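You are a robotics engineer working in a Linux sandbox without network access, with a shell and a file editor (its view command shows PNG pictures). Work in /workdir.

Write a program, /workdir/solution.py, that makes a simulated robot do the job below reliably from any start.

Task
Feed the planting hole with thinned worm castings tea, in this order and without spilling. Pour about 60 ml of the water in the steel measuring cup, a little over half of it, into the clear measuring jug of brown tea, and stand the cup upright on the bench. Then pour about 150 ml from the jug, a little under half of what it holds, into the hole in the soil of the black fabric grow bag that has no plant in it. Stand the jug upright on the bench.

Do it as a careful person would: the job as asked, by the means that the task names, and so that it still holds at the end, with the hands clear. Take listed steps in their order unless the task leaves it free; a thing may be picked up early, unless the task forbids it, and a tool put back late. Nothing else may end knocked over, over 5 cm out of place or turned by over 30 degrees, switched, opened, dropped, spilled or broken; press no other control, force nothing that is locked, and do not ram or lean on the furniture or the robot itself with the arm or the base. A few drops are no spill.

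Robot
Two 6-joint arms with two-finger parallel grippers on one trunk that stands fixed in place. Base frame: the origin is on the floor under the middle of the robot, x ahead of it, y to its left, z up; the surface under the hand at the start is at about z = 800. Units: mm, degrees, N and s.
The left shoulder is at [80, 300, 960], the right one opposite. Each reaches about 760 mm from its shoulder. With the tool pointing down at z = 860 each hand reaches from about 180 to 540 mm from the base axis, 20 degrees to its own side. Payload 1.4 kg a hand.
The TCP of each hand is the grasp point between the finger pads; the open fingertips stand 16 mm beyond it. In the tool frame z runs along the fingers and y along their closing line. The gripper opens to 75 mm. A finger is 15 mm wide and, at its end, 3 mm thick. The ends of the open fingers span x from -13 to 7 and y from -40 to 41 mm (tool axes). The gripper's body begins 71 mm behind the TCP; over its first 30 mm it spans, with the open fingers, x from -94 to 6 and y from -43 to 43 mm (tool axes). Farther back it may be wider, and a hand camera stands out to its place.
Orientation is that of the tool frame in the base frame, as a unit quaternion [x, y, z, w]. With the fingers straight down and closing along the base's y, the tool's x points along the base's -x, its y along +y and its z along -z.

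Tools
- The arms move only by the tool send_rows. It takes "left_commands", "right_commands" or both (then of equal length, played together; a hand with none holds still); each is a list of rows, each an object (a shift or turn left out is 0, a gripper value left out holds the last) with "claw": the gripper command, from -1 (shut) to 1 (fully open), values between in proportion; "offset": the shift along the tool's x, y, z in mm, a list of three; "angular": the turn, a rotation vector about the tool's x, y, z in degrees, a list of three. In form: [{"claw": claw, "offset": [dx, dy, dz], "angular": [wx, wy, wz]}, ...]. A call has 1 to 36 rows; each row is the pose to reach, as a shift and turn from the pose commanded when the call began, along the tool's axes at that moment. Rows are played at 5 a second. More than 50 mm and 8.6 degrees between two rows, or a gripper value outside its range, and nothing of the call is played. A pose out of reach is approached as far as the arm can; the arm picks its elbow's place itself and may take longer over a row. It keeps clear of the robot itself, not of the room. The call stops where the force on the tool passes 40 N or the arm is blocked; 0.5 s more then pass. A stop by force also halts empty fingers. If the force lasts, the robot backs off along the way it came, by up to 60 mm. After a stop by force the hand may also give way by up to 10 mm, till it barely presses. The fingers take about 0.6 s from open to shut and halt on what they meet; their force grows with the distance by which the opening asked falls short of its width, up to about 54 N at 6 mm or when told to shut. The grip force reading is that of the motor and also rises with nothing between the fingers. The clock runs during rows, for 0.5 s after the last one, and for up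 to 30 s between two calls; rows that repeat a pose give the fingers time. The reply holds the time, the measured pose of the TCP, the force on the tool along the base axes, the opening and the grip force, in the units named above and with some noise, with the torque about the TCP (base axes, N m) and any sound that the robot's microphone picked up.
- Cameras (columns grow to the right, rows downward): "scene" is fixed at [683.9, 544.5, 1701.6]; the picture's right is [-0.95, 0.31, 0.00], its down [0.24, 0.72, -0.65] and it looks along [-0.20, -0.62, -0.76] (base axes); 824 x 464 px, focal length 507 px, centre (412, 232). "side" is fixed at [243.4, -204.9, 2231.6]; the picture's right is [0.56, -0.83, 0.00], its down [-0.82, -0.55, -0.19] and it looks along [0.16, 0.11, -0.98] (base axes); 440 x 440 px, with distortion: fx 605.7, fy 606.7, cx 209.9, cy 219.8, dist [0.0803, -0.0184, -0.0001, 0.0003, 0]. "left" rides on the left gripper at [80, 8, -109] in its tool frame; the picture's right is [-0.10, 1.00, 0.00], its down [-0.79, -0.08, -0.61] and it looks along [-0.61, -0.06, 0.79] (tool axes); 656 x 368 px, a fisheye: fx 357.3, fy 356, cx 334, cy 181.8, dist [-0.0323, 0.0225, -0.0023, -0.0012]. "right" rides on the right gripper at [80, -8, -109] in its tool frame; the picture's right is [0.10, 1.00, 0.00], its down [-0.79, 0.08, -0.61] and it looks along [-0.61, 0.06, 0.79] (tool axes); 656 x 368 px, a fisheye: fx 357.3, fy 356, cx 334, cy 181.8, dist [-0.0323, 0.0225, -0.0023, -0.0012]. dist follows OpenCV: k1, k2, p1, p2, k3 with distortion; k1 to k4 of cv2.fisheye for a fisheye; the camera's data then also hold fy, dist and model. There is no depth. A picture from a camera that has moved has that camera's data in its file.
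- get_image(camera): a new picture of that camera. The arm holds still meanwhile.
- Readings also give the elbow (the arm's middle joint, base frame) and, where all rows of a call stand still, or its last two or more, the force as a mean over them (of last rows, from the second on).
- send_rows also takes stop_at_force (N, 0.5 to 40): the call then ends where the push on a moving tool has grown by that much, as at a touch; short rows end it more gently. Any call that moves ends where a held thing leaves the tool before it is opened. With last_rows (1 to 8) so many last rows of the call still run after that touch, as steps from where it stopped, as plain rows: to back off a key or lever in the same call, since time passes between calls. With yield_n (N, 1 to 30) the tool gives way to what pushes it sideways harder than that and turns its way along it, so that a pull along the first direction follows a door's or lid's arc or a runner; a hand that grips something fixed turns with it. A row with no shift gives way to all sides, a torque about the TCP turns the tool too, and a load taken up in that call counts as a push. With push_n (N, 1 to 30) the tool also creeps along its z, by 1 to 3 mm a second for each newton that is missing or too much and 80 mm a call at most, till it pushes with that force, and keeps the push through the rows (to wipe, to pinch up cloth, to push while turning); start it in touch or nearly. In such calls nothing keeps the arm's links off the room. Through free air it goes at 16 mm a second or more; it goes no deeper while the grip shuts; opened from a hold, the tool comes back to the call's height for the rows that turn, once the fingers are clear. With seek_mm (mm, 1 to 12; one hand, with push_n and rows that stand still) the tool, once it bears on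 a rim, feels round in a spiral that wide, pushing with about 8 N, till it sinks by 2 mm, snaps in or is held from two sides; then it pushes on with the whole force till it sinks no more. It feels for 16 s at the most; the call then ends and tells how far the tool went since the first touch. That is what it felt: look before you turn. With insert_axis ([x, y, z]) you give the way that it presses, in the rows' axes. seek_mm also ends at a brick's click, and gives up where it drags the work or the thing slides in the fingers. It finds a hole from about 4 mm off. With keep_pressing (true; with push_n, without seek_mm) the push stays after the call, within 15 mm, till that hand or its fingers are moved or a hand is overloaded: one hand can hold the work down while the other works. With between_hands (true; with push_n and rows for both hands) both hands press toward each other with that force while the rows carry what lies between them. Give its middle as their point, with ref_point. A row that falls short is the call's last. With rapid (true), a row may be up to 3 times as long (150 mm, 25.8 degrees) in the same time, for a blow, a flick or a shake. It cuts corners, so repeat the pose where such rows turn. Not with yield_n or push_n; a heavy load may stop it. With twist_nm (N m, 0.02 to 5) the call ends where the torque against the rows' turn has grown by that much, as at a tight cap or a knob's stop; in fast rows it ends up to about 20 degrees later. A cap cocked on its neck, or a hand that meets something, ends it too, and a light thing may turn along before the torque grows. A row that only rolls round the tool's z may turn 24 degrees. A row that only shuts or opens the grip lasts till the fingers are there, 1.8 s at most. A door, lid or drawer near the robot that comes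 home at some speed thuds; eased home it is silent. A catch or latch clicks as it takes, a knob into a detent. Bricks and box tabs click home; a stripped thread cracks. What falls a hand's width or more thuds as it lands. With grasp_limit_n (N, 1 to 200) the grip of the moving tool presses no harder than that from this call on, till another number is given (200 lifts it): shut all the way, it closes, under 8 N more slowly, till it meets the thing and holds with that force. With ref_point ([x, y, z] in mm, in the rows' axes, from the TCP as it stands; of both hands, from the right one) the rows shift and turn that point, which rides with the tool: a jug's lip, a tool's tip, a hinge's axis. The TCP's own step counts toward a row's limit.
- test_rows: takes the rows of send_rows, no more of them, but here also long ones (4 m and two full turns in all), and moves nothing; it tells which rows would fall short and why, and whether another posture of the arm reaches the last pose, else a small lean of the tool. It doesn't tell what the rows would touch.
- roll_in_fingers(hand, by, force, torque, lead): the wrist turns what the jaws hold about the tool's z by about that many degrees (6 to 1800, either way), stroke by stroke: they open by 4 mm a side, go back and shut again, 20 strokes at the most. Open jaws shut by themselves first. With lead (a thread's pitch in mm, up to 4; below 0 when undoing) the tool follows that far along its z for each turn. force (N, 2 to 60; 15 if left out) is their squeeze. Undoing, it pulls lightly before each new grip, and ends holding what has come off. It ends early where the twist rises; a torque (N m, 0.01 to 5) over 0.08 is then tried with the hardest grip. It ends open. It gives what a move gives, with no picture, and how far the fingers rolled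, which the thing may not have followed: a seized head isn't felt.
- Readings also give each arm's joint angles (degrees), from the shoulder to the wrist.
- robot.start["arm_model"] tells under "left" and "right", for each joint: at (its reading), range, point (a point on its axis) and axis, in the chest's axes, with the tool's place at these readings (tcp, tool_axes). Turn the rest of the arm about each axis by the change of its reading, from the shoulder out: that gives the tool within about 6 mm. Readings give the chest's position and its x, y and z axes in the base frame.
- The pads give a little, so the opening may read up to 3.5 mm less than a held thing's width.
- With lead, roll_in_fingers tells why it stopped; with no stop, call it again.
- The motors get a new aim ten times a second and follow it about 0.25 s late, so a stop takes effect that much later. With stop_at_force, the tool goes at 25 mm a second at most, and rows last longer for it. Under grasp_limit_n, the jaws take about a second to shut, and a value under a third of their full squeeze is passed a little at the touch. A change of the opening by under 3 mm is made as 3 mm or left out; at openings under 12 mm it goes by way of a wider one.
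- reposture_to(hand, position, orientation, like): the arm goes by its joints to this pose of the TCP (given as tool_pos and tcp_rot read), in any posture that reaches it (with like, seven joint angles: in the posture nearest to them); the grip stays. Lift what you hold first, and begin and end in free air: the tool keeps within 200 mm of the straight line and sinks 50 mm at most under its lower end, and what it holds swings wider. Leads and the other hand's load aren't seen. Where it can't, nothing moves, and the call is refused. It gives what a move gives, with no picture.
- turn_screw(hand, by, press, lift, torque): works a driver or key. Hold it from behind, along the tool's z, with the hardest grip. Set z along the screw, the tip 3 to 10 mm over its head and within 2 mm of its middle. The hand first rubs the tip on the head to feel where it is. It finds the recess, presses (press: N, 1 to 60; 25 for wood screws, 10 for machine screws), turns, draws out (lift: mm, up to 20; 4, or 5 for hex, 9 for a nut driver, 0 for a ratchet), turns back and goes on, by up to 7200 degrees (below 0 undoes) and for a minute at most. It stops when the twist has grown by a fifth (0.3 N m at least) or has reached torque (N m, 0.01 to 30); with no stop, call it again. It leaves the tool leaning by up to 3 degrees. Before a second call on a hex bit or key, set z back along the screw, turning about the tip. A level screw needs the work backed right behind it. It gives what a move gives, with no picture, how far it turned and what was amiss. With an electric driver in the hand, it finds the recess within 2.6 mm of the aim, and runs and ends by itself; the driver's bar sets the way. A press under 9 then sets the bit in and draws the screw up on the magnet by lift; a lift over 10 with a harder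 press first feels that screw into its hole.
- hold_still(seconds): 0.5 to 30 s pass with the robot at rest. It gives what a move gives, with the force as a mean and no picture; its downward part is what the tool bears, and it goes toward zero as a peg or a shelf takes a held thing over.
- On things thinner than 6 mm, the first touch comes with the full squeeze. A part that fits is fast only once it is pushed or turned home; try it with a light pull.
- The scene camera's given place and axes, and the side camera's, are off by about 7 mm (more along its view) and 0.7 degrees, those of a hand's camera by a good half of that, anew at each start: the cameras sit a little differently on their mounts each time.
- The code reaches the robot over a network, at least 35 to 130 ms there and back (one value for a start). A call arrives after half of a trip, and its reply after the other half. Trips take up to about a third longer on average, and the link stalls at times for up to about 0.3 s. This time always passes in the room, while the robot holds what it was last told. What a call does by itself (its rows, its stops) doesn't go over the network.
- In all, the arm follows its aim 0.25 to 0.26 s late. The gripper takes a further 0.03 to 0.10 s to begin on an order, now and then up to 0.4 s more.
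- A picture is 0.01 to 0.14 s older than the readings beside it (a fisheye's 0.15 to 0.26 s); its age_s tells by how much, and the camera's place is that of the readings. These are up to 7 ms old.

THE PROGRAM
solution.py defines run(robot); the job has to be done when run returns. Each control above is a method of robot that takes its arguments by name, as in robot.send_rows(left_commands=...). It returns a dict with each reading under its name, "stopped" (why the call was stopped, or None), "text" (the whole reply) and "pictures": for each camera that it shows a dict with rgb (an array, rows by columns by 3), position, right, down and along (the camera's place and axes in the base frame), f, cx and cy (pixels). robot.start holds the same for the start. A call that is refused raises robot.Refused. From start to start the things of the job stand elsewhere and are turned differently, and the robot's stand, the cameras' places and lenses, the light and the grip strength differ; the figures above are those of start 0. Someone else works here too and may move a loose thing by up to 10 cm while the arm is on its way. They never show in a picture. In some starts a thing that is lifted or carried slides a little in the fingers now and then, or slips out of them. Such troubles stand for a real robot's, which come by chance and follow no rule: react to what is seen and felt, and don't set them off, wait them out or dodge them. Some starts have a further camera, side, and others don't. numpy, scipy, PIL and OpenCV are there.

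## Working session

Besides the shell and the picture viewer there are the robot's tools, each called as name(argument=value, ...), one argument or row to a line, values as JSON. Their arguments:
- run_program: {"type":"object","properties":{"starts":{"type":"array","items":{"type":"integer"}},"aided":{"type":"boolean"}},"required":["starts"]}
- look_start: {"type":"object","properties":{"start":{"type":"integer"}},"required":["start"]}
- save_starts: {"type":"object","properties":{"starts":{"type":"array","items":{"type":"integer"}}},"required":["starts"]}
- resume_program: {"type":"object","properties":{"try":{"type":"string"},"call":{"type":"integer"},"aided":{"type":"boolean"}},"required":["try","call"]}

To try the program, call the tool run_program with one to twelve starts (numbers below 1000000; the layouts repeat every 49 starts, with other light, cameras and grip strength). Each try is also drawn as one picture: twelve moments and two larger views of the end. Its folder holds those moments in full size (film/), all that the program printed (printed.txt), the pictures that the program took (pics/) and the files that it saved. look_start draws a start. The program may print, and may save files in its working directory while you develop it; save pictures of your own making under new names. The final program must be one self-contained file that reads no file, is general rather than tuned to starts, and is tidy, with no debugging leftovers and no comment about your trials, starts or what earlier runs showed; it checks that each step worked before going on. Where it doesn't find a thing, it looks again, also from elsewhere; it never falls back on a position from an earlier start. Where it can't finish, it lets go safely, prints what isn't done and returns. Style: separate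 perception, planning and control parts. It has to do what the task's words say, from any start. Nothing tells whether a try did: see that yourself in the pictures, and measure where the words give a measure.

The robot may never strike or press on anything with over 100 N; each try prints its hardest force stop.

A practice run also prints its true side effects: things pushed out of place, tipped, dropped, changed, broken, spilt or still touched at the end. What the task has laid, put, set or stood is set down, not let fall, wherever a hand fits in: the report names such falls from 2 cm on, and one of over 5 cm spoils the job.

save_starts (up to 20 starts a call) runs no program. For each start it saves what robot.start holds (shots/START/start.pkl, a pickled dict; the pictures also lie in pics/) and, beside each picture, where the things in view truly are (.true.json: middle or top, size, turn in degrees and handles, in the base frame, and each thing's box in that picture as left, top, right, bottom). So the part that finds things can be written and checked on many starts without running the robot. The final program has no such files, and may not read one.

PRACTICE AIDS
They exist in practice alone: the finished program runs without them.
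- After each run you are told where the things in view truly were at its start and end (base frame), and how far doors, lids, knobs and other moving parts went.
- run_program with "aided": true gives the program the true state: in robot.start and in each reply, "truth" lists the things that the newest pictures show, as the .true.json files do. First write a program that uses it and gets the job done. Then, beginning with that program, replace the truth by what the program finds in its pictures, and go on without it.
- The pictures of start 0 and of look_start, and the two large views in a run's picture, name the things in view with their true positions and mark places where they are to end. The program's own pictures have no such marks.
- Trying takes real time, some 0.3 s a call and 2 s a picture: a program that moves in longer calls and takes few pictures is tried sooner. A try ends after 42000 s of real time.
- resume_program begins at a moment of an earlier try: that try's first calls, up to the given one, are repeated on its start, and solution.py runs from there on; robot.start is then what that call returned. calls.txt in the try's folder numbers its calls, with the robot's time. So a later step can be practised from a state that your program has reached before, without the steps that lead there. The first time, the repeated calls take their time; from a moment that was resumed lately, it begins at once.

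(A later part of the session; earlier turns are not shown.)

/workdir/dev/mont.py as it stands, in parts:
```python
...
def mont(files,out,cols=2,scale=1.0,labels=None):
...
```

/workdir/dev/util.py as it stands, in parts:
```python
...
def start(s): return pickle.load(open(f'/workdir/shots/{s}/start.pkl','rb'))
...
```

```bash
cd /workdir && ls -la . dev runs && cat dev/lib0.py
```

```text
.:
total 44
drwxr-xr-x  7 agent agent 4096 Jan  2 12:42 .
drwxr-xr-x 22 root  root  4096 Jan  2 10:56 ..
drwxr-xr-x  2 agent agent 4096 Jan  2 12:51 dev
drwxr-xr-x  2 agent agent 4096 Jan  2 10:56 pics
drwxr-xr-x 11 agent agent 4096 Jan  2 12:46 runs
drwxr-xr-x 62 agent agent 4096 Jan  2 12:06 shots
-rw-r--r--  1 agent agent 9387 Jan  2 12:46 solution.py
drwxr-xr-x  3 agent agent 4096 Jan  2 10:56 start0

dev:
total 60
drwxr-xr-x 2 agent agent 4096 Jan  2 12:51 .
drwxr-xr-x 7 agent agent 4096 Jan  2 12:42 ..
-rw-r--r-- 1 agent agent 2088 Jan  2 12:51 armfit.py
-rw-r--r-- 1 agent agent  533 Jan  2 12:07 crops.py
-rw-r--r-- 1 agent agent 1332 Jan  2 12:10 e1.py
-rw-r--r-- 1 agent agent 1258 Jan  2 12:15 e2.py
-rw-r--r-- 1 agent agent 1229 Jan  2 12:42 e3.py
-rw-r--r-- 1 agent agent 1370 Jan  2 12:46 e4.py
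-rw-r--r-- 1 agent agent 3966 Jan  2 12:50 fit.py
-rw-r--r-- 1 agent agent 8017 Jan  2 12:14 lib0.py
-rw-r--r-- 1 agent agent  785 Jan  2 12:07 mont.py
-rw-r--r-- 1 agent agent  460 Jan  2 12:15 show.py
-rw-r--r-- 1 agent agent 1066 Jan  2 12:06 summ.py
-rw-r--r-- 1 agent agent  945 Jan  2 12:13 util.py

runs:
total 44
drwxr-xr-x 11 agent agent 4096 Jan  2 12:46 .
drwxr-xr-x  7 agent agent 4096 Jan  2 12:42 ..
drwxr-xr-x  4 agent agent 4096 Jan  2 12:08 004_start0
drwxr-xr-x  4 agent agent 4096 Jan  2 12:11 005_start20
drwxr-xr-x  4 agent agent 4096 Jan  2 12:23 006_start20
drwxr-xr-x  3 agent agent 4096 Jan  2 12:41 007_start20
drwxr-xr-x  4 agent agent 4096 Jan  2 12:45 008_start0
drwxr-xr-x  4 agent agent 4096 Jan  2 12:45 008_start2
drwxr-xr-x  4 agent agent 4096 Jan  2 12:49 009_start18
drwxr-xr-x  4 agent agent 4096 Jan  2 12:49 009_start23
drwxr-xr-x  4 agent agent 4096 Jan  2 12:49 009_start39
import numpy as np, cv2, pickle
from scipy.spatial.transform import Rotation as Rot
def pose(R=None,p=(0,0,0)):
    T=np.eye(4); T[:3,3]=p
    if R is not None: T[:3,:3]=R
    return T
def rot(axis,deg):
    v=np.eye(3)['xyz'.index(axis)] if isinstance(axis,str) else np.asarray(axis,float)/np.linalg.norm(axis)
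    return pose(cv2.Rodrigues(v*np.radians(deg))[0])
def shift(*p):
    return pose(None,p[0] if len(p)==1 else p)
def inv(T):
    return pose(T[:3,:3].T,-T[:3,:3].T@T[:3,3])
def apply(T,P): return np.asarray(P,float)@T[:3,:3].T+T[:3,3]
def unit(v): v=np.asarray(v,float); return v/np.linalg.norm(v)
# joints: yaw, shoulder, elbow, wrist pitch, wrist yaw, roll (right-hand signs)
L1,L2,BEND,L3,L4,OFF=264.,252.3,13.75,75.,165.3,44.
LO=np.array([-148,-88,2,-88,-88,-118.]);HI=np.array([148,118,175,88,88,118.])
def base(side): return np.array([60.,300. if side=='left' else -300.,960.])
def frames(side,q):
    T=shift(base(side))@rot('z',q[0])@shift(20,0,0)@rot('y',q[1]);F=[T]
    T=T@shift(0,0,L1)@rot('y',q[2]-BEND);F.append(T)
    T=T@shift(0,0,L2)@rot('y',q[3]+BEND);F.append(T)
    T=T@shift(0,0,L3)@rot('x',q[4]);F.append(T)
    T=T@rot('z',q[5])@shift(OFF,0,L4);F.append(T)
    return F
def fk(side,q): return frames(side,q)[-1]
def ik(side,T):
    T=np.asarray(T);R=T[...,:3,:3];W=T[...,:3,3]-R@np.array([OFF,0,L4])-base(side)
    a=np.arctan2(W[...,1],W[...,0]);c,s=np.cos(a),np.sin(a);z0=0*a
    e=np.stack([c,s,z0],-1);n=np.stack([-s,c,z0],-1)
    z=R[...,2];zn=(z*n).sum(-1)
    q4=-np.arcsin(np.clip(zn,-1,1));pit=np.arctan2((z*e).sum(-1),z[...,2])
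    pit=np.where(pit<-0.5,pit+2*np.pi,pit)
    xw=e*np.cos(pit)[...,None]+np.stack([z0,z0,-np.sin(pit)],-1)
    q5=np.arctan2(-(xw*R[...,1]).sum(-1),(xw*R[...,0]).sum(-1))
    r=np.hypot(W[...,0],W[...,1])-20-L3*np.sin(pit);h=W[...,2]-L3*np.cos(pit)
    d=np.hypot(r,h);ce=(d*d-L1*L1-L2*L2)/(2*L1*L2)
    el=np.arccos(np.clip(ce,-1,1));q1=np.arctan2(r,h)-np.arctan2(L2*np.sin(el),L1+L2*np.cos(el))
    q=np.degrees(np.stack([a,q1,el,pit-q1-el,q4,q5],-1));q[...,2]+=BEND;q[...,3]-=BEND
    m=np.minimum(q-LO,HI-q).min(-1)
    m=np.minimum(m,(L1+L2-d)/2)
    return q,m
def qread(side,j):
    s=1 if side=='right' else -1
    return np.array([s*j[0],j[1],j[3],j[4],s*(j[5]-90),s*j[6]])
def cam_in_tool(side):
    s=1 if side=='right' else -1
    al=unit([-0.61,0.06*s,0.79]);ri=unit([0.1*s,1,0]);ri=unit(ri-al*(ri@al))
    return pose(np.stack([ri,np.cross(al,ri),al],1),[80,-8*s,-109])
class Cam:
    def __init__(s,d,T=None):
        s.d=d;s.rgb=d.get('rgb')
        R=np.stack([d['right'],d['down'],d['along']],1);u,_,v=np.linalg.svd(R)
        s.T=pose(u@v,d['position']) if T is None else T
        s.K=np.array([[d['f'],0,d['cx']],[0,d.get('fy',d['f']),d['cy']],[0,0,1.]])
        s.fish=d.get('model')=='fisheye';s.dist=np.array(d.get('dist',[0,0,0,0,0]),float)
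    def proj_c(s,X):
        X=np.asarray(X,float);r=np.hypot(X[...,0],X[...,1])+1e-9;k=s.dist
        if s.fish:
            t=np.arctan2(r,X[...,2]);t2=t*t;g=t*(1+t2*(k[0]+t2*(k[1]+t2*(k[2]+t2*k[3]))))/r
            x,y=X[...,0]*g,X[...,1]*g
        else:
            x,y=X[...,0]/X[...,2],X[...,1]/X[...,2];r2=x*x+y*y;g=1+r2*(k[0]+r2*(k[1]+r2*k[4]))
            x,y=x*g+2*k[2]*x*y+k[3]*(r2+2*x*x),y*g+k[2]*(r2+2*y*y)+2*k[3]*x*y
        return np.stack([x*s.K[0,0]+s.K[0,2],y*s.K[1,1]+s.K[1,2]],-1)
    def proj(s,P): return s.proj_c(apply(inv(s.T),P))
    def rays(s,uv):
        uv=np.asarray(uv,float).reshape(-1,1,2)
        n=(cv2.fisheye.undistortPoints(uv,s.K,s.dist[:4]) if s.fish else cv2.undistortPoints(uv,s.K,s.dist)).reshape(-1,2)
        v=np.c_[n,np.ones(len(n))];v/=np.linalg.norm(v,axis=1)[:,None]
        return v@s.T[:3,:3].T
    def onz(s,uv,z):
        v=s.rays(uv);o=s.T[:3,3];return o+v*((z-o[2])/v[:,2])[:,None]
class Bot:
    def __init__(s,robot): s.r=robot;s.st=robot.start;s.log=[]
    def T(s,h): return pose(Rot.from_quat(s.st[h+'_tcp_rot']).as_matrix(),s.st[h+'_tool_pos'])
    def q(s,h): return qread(h,s.st[h+'_joint angles'])
    def play(s,h,Ts,claw=None,**kw):
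        for i in range(0,len(Ts),36):
            T0=inv(s.T(h) if i==0 else Ts[i-1]);rows=[]
            for T in Ts[i:i+36]:
                D=T0@T;row={'offset':D[:3,3].tolist(),'angular':Rot.from_matrix(D[:3,:3]).as_rotvec(degrees=True).tolist()}
                if claw is not None: row['claw']=claw
                rows.append(row)
            s.st=s.r.send_rows(**{h+'_commands':rows},**kw)
            ex=[k for k in s.st if 'reach' in k or 'sound' in k or 'short' in k]
            if s.st['stopped'] or ex: print('  !!',s.st['stopped'],[(k,s.st[k]) for k in ex])
            if s.st['stopped']: break
        return s.st
    def timed(s,f,mm,deg):
        u=np.linspace(0,1,41);Ts=[f(x) for x in u]
        c=[max(np.linalg.norm(a[:3,3]-b[:3,3])/mm,np.degrees(Rot.from_matrix(a[:3,:3].T@b[:3,:3]).magnitude())/deg) for a,b in zip(Ts,Ts[1:])]
        c=np.r_[0,np.cumsum(c)]+u*1e-6;n=int(np.ceil(c[-1]*1.5))+1
        t=np.arange(1,n+1)/n;t=t*t*(3-2*t)
        return [f(x) for x in np.interp(t*c[-1],c,u)]
    def movej(s,h,T,mm=40,deg=7,**kw):
        q0=ik(h,s.T(h))[0];q1,m=ik(h,T)
        if m<0: print('  unreachable',q1.round(),m)
        return s.play(h,s.timed(lambda u:fk(h,q0+(q1-q0)*u),mm,deg),**kw)
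    def movel(s,h,T,mm=30,deg=6,about=(0,0,0),**kw):
        A=s.T(h)@shift(about);B=T@shift(about);w=Rot.from_matrix(A[:3,:3].T@B[:3,:3]).as_rotvec()
        return s.play(h,s.timed(lambda u:pose(A[:3,:3]@cv2.Rodrigues(w*u)[0],A[:3,3]*(1-u)+B[:3,3]*u)@shift(-np.array(about,float)),mm,deg),**kw)
    def wait(s,t=.5): s.st=s.r.hold_still(seconds=t); return s.st
    def claw(s,h,c,n=5,**kw): s.st=s.r.send_rows(**{h+'_commands':[{'claw':c}]*n},**kw); return s.st
    def pic(s,c,tag=''):
        r=s.r.get_image(camera=c);d=dict(r['pictures'][c])
        s.log.append(dict(tag=tag,cam=c,pic=d,st={k:v for k,v in s.st.items() if k not in('pictures','text')},truth=r.get('truth')))
        return Cam(d)
    def save(s): pickle.dump(s.log,open('log.pkl','wb'))
    def truth(s,name):
        for t in s.st.get('truth',[]):
            if t['name']==name: return t
def look_pose(h,eye,target,min_m=4):
    """tool pose with the camera at eye looking at target; best roll"""
    al=unit(np.array(target,float)-eye);best=None
    x=unit(np.cross(al,[0.01,0.02,1]))
    for r in range(0,360,10):
        C=pose(np.stack([x,np.cross(al,x),al],1),eye)@rot('z',r);T=C@inv(cam_in_tool(h))
        q,m=ik(h,T)
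        low=min(apply(T,[[0,40,16],[0,-40,16],[-94,43,-71],[-94,-43,-71],[-90,0,-180]])[:,2])
        sc=min(m,15)-abs(q[5])/30-(100 if low<870 else 0)
        if best is None or sc>best[0]: best=(sc,T,m,low)
    return best[1:]
def cup_frame(t): return shift(t['centre'][0],t['centre'][1],800)@rot('z',t['yaw'])@shift(-43.5,0,0)
def jug_frame(t): return shift(t['centre'][0],t['centre'][1],800)@rot('z',t['yaw'])@shift(-17,0,0)
def rim_grip(r,z,taper,az,flip,lean):
    down=pose(np.array([[0,1,0],[1,0,0],[0,0,-1.]]))
    return rot('z',az)@shift(r,0,z)@rot('y',taper)@down@rot('z',0 if flip>0 else 180)@rot('y',-lean)
def pour_pose(lipw,head,tilt,lip):
    lip=np.array(lip,float)
    return shift(lipw)@rot('z',head)@rot('y',tilt)@rot('z',-np.degrees(np.arctan2(lip[1],lip[0])))@shift(-lip)
def circ(r,z,n=24): a=np.arange(n)*2*np.pi/n;return np.c_[r*np.cos(a),r*np.sin(a),0*a+z]
HAND=np.array([[0,0,0,14],[-22,0,-42,32],[-75,25,-86,22],[-75,-25,-86,22],[-15,25,-86,22],[-15,-25,-86,22],[-44,0,-125,35],[80,-8,-109,25],[30,-5,-120,12],[-44,0,-165,40],[-90,0,-165,32],[-44,0,-215,42]],float)
JUGP=np.vstack([circ(48,0,12),circ(52,50,12),circ(56,100,12),circ(60,145,12),[[-69,0,143],[100,0,130],[100,0,45]]])
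def bagclear(P,r,bag):
    d=np.hypot(P[...,0]-bag[0],P[...,1]-bag[1]);z=P[...,2]
    w=np.hypot(np.maximum(abs(d-157)-20,0),np.maximum(z-1046,0))
    so=np.hypot(np.maximum(np.maximum(105-d,d-170),0),np.maximum(z-955,0))
    return (np.minimum(w,so)-r).min(-1)
def tp(T,P): return np.einsum('...ij,kj->...ki',T[...,:3,:3],P)+T[...,None,:3,3]
```

```bash
cd /workdir && for f in dev/util.py dev/show.py dev/mont.py dev/fit.py dev/armfit.py dev/e4.py dev/e3.py; do echo "=== $f"; cat $f; done
```

```text
=== dev/util.py
import json,glob,pickle,sys,cv2,numpy as np
sys.path.insert(0,'/workdir/dev')
from mont import mont
def truth(s):
    T={}
    for f in glob.glob(f'/workdir/shots/{s}/pics/*.true.json'):
        for t in json.load(open(f))['things']: T[t['name']]=t
    return T
def start(s): return pickle.load(open(f'/workdir/shots/{s}/start.pkl','rb'))
def crop(rgb,c,half,scale,pts=(),gamma=1):
    M=np.array([[scale,0,-(c[0]-half)*scale],[0,scale,-(c[1]-half)*scale]],float)
    im=cv2.warpAffine(cv2.cvtColor(rgb,cv2.COLOR_RGB2BGR),M,(int(2*half*scale),)*2,flags=cv2.INTER_CUBIC)
    if gamma!=1: im=(255*(im/255.)**gamma).astype(np.uint8)
    cols=[(0,255,0),(0,0,255),(255,128,0),(0,255,255),(255,0,255)]
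    for k,P in enumerate(pts):
        for u in np.asarray(P).reshape(-1,2):
            v=M[:,:2]@u+M[:,2]
            if np.isfinite(v).all() and abs(v).max()<1e5: cv2.circle(im,tuple(v.round().astype(int).tolist()),1,cols[k%5],-1)
    return im
=== dev/show.py
import sys,pickle,cv2
sys.path.insert(0,'/workdir/dev')
from mont import mont
L=pickle.load(open(sys.argv[1]+'/log.pkl','rb'))
sel=eval(sys.argv[4]) if len(sys.argv)>4 else range(len(L))
L=[(i,L[i]) for i in sel]
mont([cv2.resize(cv2.cvtColor(e['pic']['rgb'],cv2.COLOR_RGB2BGR),(656,368)) if e['cam']=='scene' else cv2.cvtColor(e['pic']['rgb'],cv2.COLOR_RGB2BGR) for i,e in L],'/tmp/m.png',int(sys.argv[2]),float(sys.argv[3]),[f"{i} {e['tag']}" for i,e in L])
=== dev/mont.py
import sys,cv2,numpy as np
def mont(files,out,cols=2,scale=1.0,labels=None):
    ims=[cv2.imread(f) if isinstance(f,str) else f for f in files]
    ims=[cv2.resize(i,None,fx=scale,fy=scale,interpolation=cv2.INTER_AREA if scale<1 else cv2.INTER_CUBIC) for i in ims]
    h=max(i.shape[0] for i in ims);w=max(i.shape[1] for i in ims)
    rows=(len(ims)+cols-1)//cols
    M=np.zeros((rows*h,cols*w,3),np.uint8)
    for k,i in enumerate(ims):
        r,c=divmod(k,cols);M[r*h:r*h+i.shape[0],c*w:c*w+i.shape[1]]=i
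        l=labels[k] if labels else (files[k][-28:] if isinstance(files[k],str) else str(k))
        cv2.putText(M,str(l),(c*w+4,r*h+14),0,0.45,(0,255,255),1)
    cv2.imwrite(out,M)
if __name__=='__main__':
    mont(sys.argv[4:],sys.argv[1],int(sys.argv[2]),float(sys.argv[3]))
=== dev/fit.py
exec(open('/workdir/dev/lib0.py').read());exec(open('/workdir/dev/util.py').read())
from scipy.optimize import least_squares
from scipy import ndimage as ndi
np.set_printoptions(precision=2,suppress=True,linewidth=200)
def samp(im,uv):
    uv=np.asarray(uv,np.float32);s=uv.shape[:-1];u=uv.reshape(-1,2)
    return ndi.map_coordinates(im,[u[:,1],u[:,0]],order=1,mode='nearest').reshape(s)
def ring(r,z,a): return np.c_[r*np.cos(a),r*np.sin(a),0*a+z]
def cone_az(c,r0,k):
    rho=np.hypot(c[0],c[1]);ac=np.arctan2(c[1],c[0]);al=np.arccos(np.clip((r0+k*c[2])/rho,-1,1))
    near=ac+np.linspace(-al,al,26)[2:-2];far=ac+np.linspace(al,2*np.pi-al,44)[2:-2]
    return near,far,ac,al
def tea_curves(az,r0,k,z0,h,rb=0):
    near,far,ac,al=az;z=np.linspace(z0+8,h-4,8)
    return [ring(r0+k*z0-rb,z0,near),ring(r0+k*z,z,0*z+ac+al),ring(r0+k*h,h,far),ring(r0+k*z[::-1],z[::-1],0*z+ac-al)]
def normals(uv):
    t=np.gradient(uv,axis=0);t/=np.linalg.norm(t,axis=1)[:,None]+1e-9
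    return np.c_[-t[:,1],t[:,0]]
def fingermask(rgbs):
    m=np.max([r.astype(float).mean(-1) for r in rgbs],0);m=np.percentile([r.astype(float).mean(-1) for r in rgbs],85,axis=0)<95
    m[:125]=0;return ndi.binary_dilation(m,iterations=4)
def corr(x): return pose(cv2.Rodrigues(np.radians(x[:3]))[0],x[3:6])
def edges(g,uv,n,reach,mask):
    s=np.arange(-reach-1,reach+1.01,.5);pr=samp(g,uv[:,None]+s[None,:,None]*n[:,None]);d=np.gradient(pr,axis=1)*2
    w=d*np.exp(-.5*(s/reach)**2);i=np.clip(w[:,2:-2].argmax(1)+2,1,len(s)-2);r=np.arange(len(uv))
    for _ in range(3): i=np.clip(np.where(d[r,i+1]>d[r,i],i+1,np.where(d[r,i-1]>d[r,i],i-1,i)),1,len(s)-2)
    a,b,c=d[r,i-1],d[r,i],d[r,i+1];o=s[i]+.5*np.clip(.5*(a-c)/(a-2*b+c-1e-9),-1,1)
    H,W=g.shape;ok=(b>4)&(uv[:,0]>4)&(uv[:,0]<W-5)&(uv[:,1]>4)&(uv[:,1]<H-5)&(samp(mask.astype(np.float32),uv)<.1)
    return uv+o[:,None]*n,ok
class V: pass
def load(run,hands=('left','right')):
    L=pickle.load(open(run+'/log.pkl','rb'));s=int(run.split('start')[1]);T=truth(s);vs=[]
    for h in hands:
        E=[e for e in L if e['cam']==h]
        if not E: continue
        m=fingermask([e['pic']['rgb'] for e in E])
        for e in E:
            v=V();v.cam=Cam(e['pic']);v.T0=v.cam.T.copy();v.h=h;v.mask=m;v.q=qread(h,e['st'][h+'_joint angles']);v.x=np.zeros(6)
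            v.tool=pose(Rot.from_quat(e['st'][h+'_tcp_rot']).as_matrix(),e['st'][h+'_tool_pos'])
            v.g=cv2.GaussianBlur(v.cam.rgb[...,1].astype(np.float32),(0,0),.7);v.s=s;v.tr=T
            if (apply(inv(v.T0),jug_frame(T['measuring jug'])[:3,3])[2])>100: vs.append(v)
    return vs
A=np.linspace(0,2*np.pi,60,endpoint=False)
def curves(v,P,h):
    t=v.tr;c=t['measuring cup'];j=t['measuring jug']
    C=shift(c['centre'][0],c['centre'][1],800)@rot('z',c['yaw'])@shift(-43.5,0,0)
    J=shift(j['centre'][0],j['centre'][1],800)@rot('z',j['yaw'])@shift(-P['joff'],0,0)
    if not hasattr(v,'az'): v.az=cone_az(apply(inv(J),v.T0[:3,3]),P['r0'],P['k'])
    fx=t['potting bench']['top'][0]-510;ys=np.linspace(-500,100,30)
    return [apply(C,ring(P['rc'],P['zc'],A[4:-3]))]+[apply(J,c) for c in tea_curves(v.az,P['r0'],P['k'],P['z0'],h)]+[np.c_[0*ys+fx+P['fe'],ys,0*ys+800]]
def measure(v,P,h,reach,first=False):
    v.cam.T=v.T0@corr(v.x);cs=[v.cam.proj(c) for c in curves(v,P,h)];ns=[normals(c) for c in cs]
    uv=np.vstack(cs);n=np.vstack(ns);v.part=np.concatenate([[i]*len(c) for i,c in enumerate(cs)]);off=np.zeros_like(uv)
    if first:
        gy,gx=np.gradient(cv2.GaussianBlur(v.g,(0,0),1.2));mag=np.sqrt(gx**2+gy**2+25);gx=gx/mag*~v.mask;gy=gy/mag*~v.mask
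        d=np.mgrid[-36:37:1.5,-36:37:1.5].reshape(2,-1).T
        for sel in (v.part==0,(v.part>0)&(v.part<5)):
            u=uv[sel][None]+d[:,None];sc=(samp(gx,u)*n[sel,0]+samp(gy,u)*n[sel,1]).mean(1);off[sel]=d[sc.argmax()]
    v.e,v.ok=edges(v.g,uv+off,n,reach,v.mask);v.n=n
    v.ok&=v.part<5
def resid(v,P,h,x):
    v.cam.T=v.T0@corr(x);return ((v.cam.proj(np.vstack(curves(v,P,h)))-v.e)*v.n).sum(1)*v.ok
=== dev/armfit.py
exec(open('dev/fit.py').read())
P,H,D=pickle.load(open('/tmp/fit.pkl','rb'))
def torq(h,q):
    F=frames(h,q);b=base(h)
    org=[b,F[0][:3,3],F[1][:3,3],F[2][:3,3],F[3][:3,3],F[3][:3,3]];ax=[np.array([0,0,1.]),F[0][:3,1],F[1][:3,1],F[2][:3,1],F[3][:3,0],F[4][:3,2]]
    ms=[(1,1.47,apply(F[0],[0,0,130])),(2,.98,apply(F[1],[0,0,125])),(3,.47,apply(F[2],[0,0,55])),(4,.4,apply(F[3],[0,0,10])),(5,.8,apply(F[4],[-38,0,-100]))]
    return np.array([sum(np.cross(p-org[j],[0,0,-9.81e-3*m])@ax[j] for k,m,p in ms if k>=j) for j in range(6)])
keys=sorted({(d[0],d[1]) for d in D});tau=[torq(d[1],d[2]) for d in D];print(np.mean(tau,0),np.std(tau,0))
def res(p,mode,raw=False):
    out=[]
    for i,(d,t) in enumerate(zip(D,tau)):
        s,h,q,x,T0,tool,rms=d;k=keys.index((s,h));o=p[18+12*k:30+12*k]
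        prev=D[i-1][2] if i and D[i-1][:2]==d[:2] else q
        dq=o[:6]+p[:6]*t*mode[0]+p[6:12]*np.tanh(t/.1)*mode[1]+p[12:18]*np.tanh((q-prev)/2)*mode[2]
        M=fk(h,q+dq)@inv(fk(h,q))@T0@corr(o[6:]);Tt=T0@corr(x)
        tr=truth_[s];pts=np.array([tr['measuring cup']['centre'],tr['measuring jug']['centre']])
        e=apply(inv(M),pts)-apply(inv(Tt),pts);w=Rot.from_matrix(M[:3,:3].T@Tt[:3,:3]).as_rotvec(degrees=True)
        out.append(np.r_[e.ravel()*np.tile([1,1,.5],2),w*2])
    if raw: return np.array(out)
    return np.r_[np.ravel(out),p[:18]*.3,(p[18:].reshape(-1,12)*np.r_[[1/1.5]*6,[1/.3]*3,[1/2.5]*3]).ravel()]
truth_={s:truth(s) for s in H}
p0=np.zeros(18+12*len(keys));print('raw',np.sqrt((res(p0,(0,0,0),1)**2).mean(0)))

for mode in ((0,0,0),(1,0,0),(1,1,0),(1,1,1)):
    r0=res(p0,mode);J=np.array([(res(p0+.01*e,mode)-r0)/.01 for e in np.eye(len(p0))]).T;p=p0.copy();n=9*len(D)
    for it in range(25):
        r=res(p,mode);v=np.sqrt((r[:n].reshape(-1,9)**2).mean(1));w=np.r_[np.repeat(1/np.sqrt(1+(v/1.5)**2),9),np.ones(len(r)-n)]
        p-=np.linalg.lstsq(J*w[:,None],r*w,rcond=None)[0]
    R=res(p,mode,1)
    print(mode,np.median(abs(R),0)*1.48,(v>4).sum(),'\n  c',p[:6],'bl',p[6:12],'dir',p[12:18])
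for k,key in enumerate(keys): print(key,p[18+12*k:30+12*k])
=== dev/e4.py
def run(robot):
    b=Bot(robot);rng=np.random.default_rng(1)
    C=cup_frame(b.truth('measuring cup'));J=jug_frame(b.truth('measuring jug'));bag=b.truth('open grow bag')['centre']
    c=C[:3,3]+[0,0,30];j=J[:3,3]+[0,0,60]
    for h in ('right','left'):
        b.movel(h,shift(0,0,100)@b.T(h))
        b.movej(h,fk(h,[ik(h,b.T(h))[0][0],-15,85,50,0,0]))
        n=0
        while n<(16 if h=='right' else 10):
            q=rng.uniform([-70 if h=='left' else -20,-30,20,20,-60,-100],[-20 if h=='left' else 50,50,130,84,60,100]);T=fk(h,q)
            P=apply(T,HAND[:,:3])
            if (P[:,2]-HAND[:,3]).min()<985 or bagclear(P,HAND[:,3],bag)<50 or P[:,0].min()<150: continue
            cam=Cam(robot.start['pictures'][h],T@cam_in_tool(h));u=cam.proj(np.array([c,j]));d=np.linalg.norm(cam.T[:3,3]-j)
            if not(260<d<430) or cam.T[2,3]-800<230: continue
            if (u[:,0]<80).any() or (u[:,0]>580).any() or (u[:,1]<60).any() or (u[:,1]>150).any(): continue
            q0=ik(h,b.T(h))[0]
            path=np.array([fk(h,q0+(q-q0)*t) for t in np.linspace(0,1,10)]);P=tp(path,HAND[:,:3])
            if (P[...,2]-HAND[:,3]).min()<970 or bagclear(P,HAND[:,3],bag).min()<35: continue
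            b.movej(h,T);b.wait(.6);b.pic(h,str(q.round()));n+=1
        b.movej(h,fk(h,[-30 if h=='right' else 0,-15,85,50,0,0]))
    b.pic('scene');b.pic('side');b.save()
=== dev/e3.py
def run(robot):
    b=Bot(robot);rng=np.random.default_rng(0);log=[]
    cmd={h:b.T(h) for h in ('left','right')}
    def go(Q,n):
        rows={}
        for h in Q:
            q0=ik(h,cmd[h])[0];t=np.arange(1,n+1)/n;t=t*t*(3-2*t)
            Ts=[fk(h,q0+(Q[h]-q0)*u) for u in t];Ts+= [Ts[-1]]*2
            rows[h+'_commands']=[{'offset':(inv(cmd[h])@T)[:3,3].tolist(),'angular':Rot.from_matrix((inv(cmd[h])@T)[:3,:3]).as_rotvec(degrees=True).tolist()} for T in Ts]
            cmd[h]=Ts[-1]
        b.st=robot.send_rows(**rows);a={h:ik(h,b.T(h))[0] for h in Q}
        if b.st['stopped'] or any('reach' in k for k in b.st): print(b.st['text'])
        b.wait(.5)
        log.append({h:dict(cmd=Q[h],first=a[h],q=ik(h,b.T(h))[0],j=b.q(h),F=b.st[h+'_mean force'],M=b.st[h+'_moment']) for h in Q})
    q={h:ik(h,cmd[h])[0] for h in cmd}
    go({h:q[h]+[0,-15,-15,20,0,0] for h in q},12)
    c={'right':np.array([0,15,70,55,0,0.]),'left':np.array([45,10,70,55,0,0.])}
    go(c,20)
    for k in range(12):
        Q={h:c[h]+rng.uniform(-1,1,6)*[12,12,12,20,30,50] for h in c};go(Q,30)
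        for j in range(5):
            Q={h:Q[h]+rng.normal(0,1,6)*[.6,.6,.6,1,1,1] for h in c};go(Q,4)
    pickle.dump(log,open('fr.pkl','wb'))
```

```bash
cd /workdir && cat dev/e2.py; echo; cat runs/006_start20/printed.txt | head -50; cat shots/0/pics/000_scene.true.json | head -c 3500; python3 - <<'E'
import sys;sys.path.insert(0,'dev')
from util import *
ims=[]
for s in (0,1,2,9,27,39):
    st=start(s); ims.append(cv2.cvtColor(st['pictures']['scene']['rgb'],cv2.COLOR_RGB2BGR))
mont(ims,'/tmp/m.png',2,1.0,[0,1,2,9,27,39])
E
```

```text
def rep(b,h,tag,name='measuring jug'):
    t=b.truth(name);s=b.st
    print(tag,'t',s['time'],'tcp',s[h+'_tool_pos'],'F',s[h+'_force'],'M',s[h+'_moment'],'op',s[h+'_opening'],s[h+'_grip_force'],t and {k:t[k] for k in t if k in('centre','yaw','tilt','foot_top_z')}, t and [k for k in t if k not in ('name','centre','size','yaw','tilt','foot_top_z','handles')])
def run(robot):
    b=Bot(robot);h='right'
    J=jug_frame(b.truth('measuring jug'))
    G=rim_grip(57,133,4.5,-45,-1,45)
    b.movel(h,shift(0,0,100)@b.T(h))
    b.movej(h,shift(0,0,55)@J@G,claw=.4);b.wait();b.pic(h,'above');rep(b,h,'above')
    b.movel(h,J@G,mm=10);b.wait();b.pic(h,'at');rep(b,h,'at')
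    b.claw(h,-1,6);b.pic(h,'shut');b.pic('scene','shut');rep(b,h,'shut')
    b.movel(h,shift(0,0,70)@J@G,mm=10);b.wait();b.pic(h,'lift');rep(b,h,'lift')
    V=shift(0,0,70)@J
    for t in (20,40,52):
        b.movel(h,V@shift(0,0,70)@rot('y',-t)@shift(0,0,-70)@G,deg=3);b.wait(2);b.pic(h,f'tilt{t}');rep(b,h,f'tilt{t}')
    b.wait(15);b.pic(h,'held');b.pic('scene','held');rep(b,h,'held')
    b.movel(h,V@G,deg=3);b.wait();b.pic(h,'back');rep(b,h,'back')
    b.movel(h,J@G,mm=5);b.wait();rep(b,h,'down')
    b.claw(h,.4);b.movel(h,shift(0,0,55)@J@G);b.pic(h,'end');rep(b,h,'end')
    b.save()

above t 6.5 tcp [552.5, -219.7, 998.4] F [1.1, -0.2, 1.6] M [-0.03, 0.04, 0.07] op 53.1 0.1 {'centre': [590.0, -189.0, 872.0], 'yaw': -80.0, 'tilt': 0, 'foot_top_z': [800.0, 945.0]} []
at t 10.5 tcp [555.6, -217.9, 933.1] F [-1.4, 0.2, 0.6] M [-0.03, 0.07, 0.01] op 53.1 0.0 {'centre': [590.0, -189.0, 872.0], 'yaw': -80.0, 'tilt': 0, 'foot_top_z': [800.0, 945.0]} []
shut t 12.8 tcp [555.8, -217.9, 933.0] F [-3.0, -1.5, 1.8] M [0.05, 0.31, -0.03] op 5.2 54.0 {'centre': [590.0, -186.0, 873.0], 'yaw': -77.0, 'tilt': 1, 'foot_top_z': [800.0, 947.0]} []
lift t 17.0 tcp [539.3, -223.4, 970.9] F [-5.2, -2.1, -6.1] M [-0.19, 0.03, -0.03] op 5.2 53.8 {'centre': [565.0, -194.0, 904.0], 'yaw': -76.0, 'tilt': 6, 'foot_top_z': [824.0, 985.0]} []
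tilt20 t 22.7 tcp [550.5, -193.0, 1014.2] F [-1.9, -0.6, -4.0] M [-0.01, 0.2, 0.01] op 5.2 53.9 {'centre': [586.0, -182.0, 947.0], 'yaw': -75.0, 'tilt': 19, 'foot_top_z': [848.0, 1046.0]} []
tilt40 t 28.3 tcp [556.2, -165.7, 1017.7] F [-1.3, -0.7, -2.8] M [0.13, 0.24, 0.05] op 5.2 54.3 {'centre': [599.0, -178.0, 955.0], 'yaw': -77.0, 'tilt': 40, 'foot_top_z': [844.0, 1067.0]} []
tilt52 t 33.4 tcp [545.3, -159.2, 1019.4] F [-1.4, -0.6, -2.6] M [0.15, 0.26, -0.03] op 5.2 54.5 {'centre': [588.0, -192.0, 967.0], 'yaw': -80.0, 'tilt': 56, 'foot_top_z': [854.0, 1080.0]} []
held t 49.1 tcp [545.3, -159.2, 1019.4] F [-1.1, -0.6, -2.2] M [0.15, 0.27, -0.05] op 5.2 53.9 {'centre': [588.0, -192.0, 967.0], 'yaw': -80.0, 'tilt': 56, 'foot_top_z': [854.0, 1080.0]} []
back t 56.8 tcp [542.9, -217.0, 980.6] F [5.8, 3.9, -3.4] M [-0.24, 0.1, -0.02] op 5.2 53.9 {'centre': [571.0, -184.0, 916.0], 'yaw': -75.0, 'tilt': 4, 'foot_top_z': [839.0, 993.0]} []
down t 61.9 tcp [553.5, -217.7, 944.6] F [0.4, 0.5, -2.3] M [-0.21, 0.22, 0.04] op 5.2 54.0 {'centre': [585.0, -183.0, 883.0], 'yaw': -76.0, 'tilt': 0, 'foot_top_z': [810.0, 955.0]} []
end t 65.1 tcp [557.1, -219.2, 993.4] F [1.6, 1.4, -0.6] M [0.0, -0.03, -0.06] op 51.9 0.0 {'centre': [613.0, -175.0, 872.0], 'yaw': -77.0, 'tilt': 0, 'foot_top_z': [800.0, 945.0]} []
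{"time_s": 0.0, "things": [{"name": "measuring cup", "centre": [426.0, -239.0, 826.0], "size": [165.0, 78.0, 52.0], "yaw": 121.0, "tilt": 0, "foot_top_z": [800.0, 852.0], "handles": [[401.0, -197.0, 850.0]], "box": [389, 184, 449, 223]}, {"name": "measuring jug", "centre": [655.0, -226.0, 872.0], "size": [173.0, 120.0, 145.0], "yaw": -83.0, "tilt": 0, "foot_top_z": [800.0, 945.0], "handles": [[664.0, -305.0, 880.0]], "box": [290, 181, 351, 268]}, {"name": "potting bench", "top": [860.0, -90.0, 800.0], "size": [2040.0, 1020.0], "yaw": -90.0}, {"name": "open grow bag", "centre": [600.0, 171.0, 877.0], "size": [334.0, 335.0, 153.0], "yaw": -90.0, "tilt": 0, "foot_top_z": [800.0, 954.0], "box": [296, 273, 500, 464]}, {"name": "grow bag rim", "centre": [600.0, 170.0, 993.0], "corners": [[762.0, 210.0, 1035.0], [580.0, 331.0, 949.0], [426.0, 191.0, 1037.0], [620.0, 3.0, 1034.0]], "top_z": 1046.0, "box": [286, 248, 512, 464]}, {"name": "potting scoop", "centre": [735.0, -570.0, 821.0], "size": [219.0, 75.0, 41.0], "yaw": -28.0, "tilt": 0, "foot_top_z": [800.0, 841.0], "handles": [[793.0, -600.0, 825.0]], "box": [230, 142, 311, 167]}]}
```

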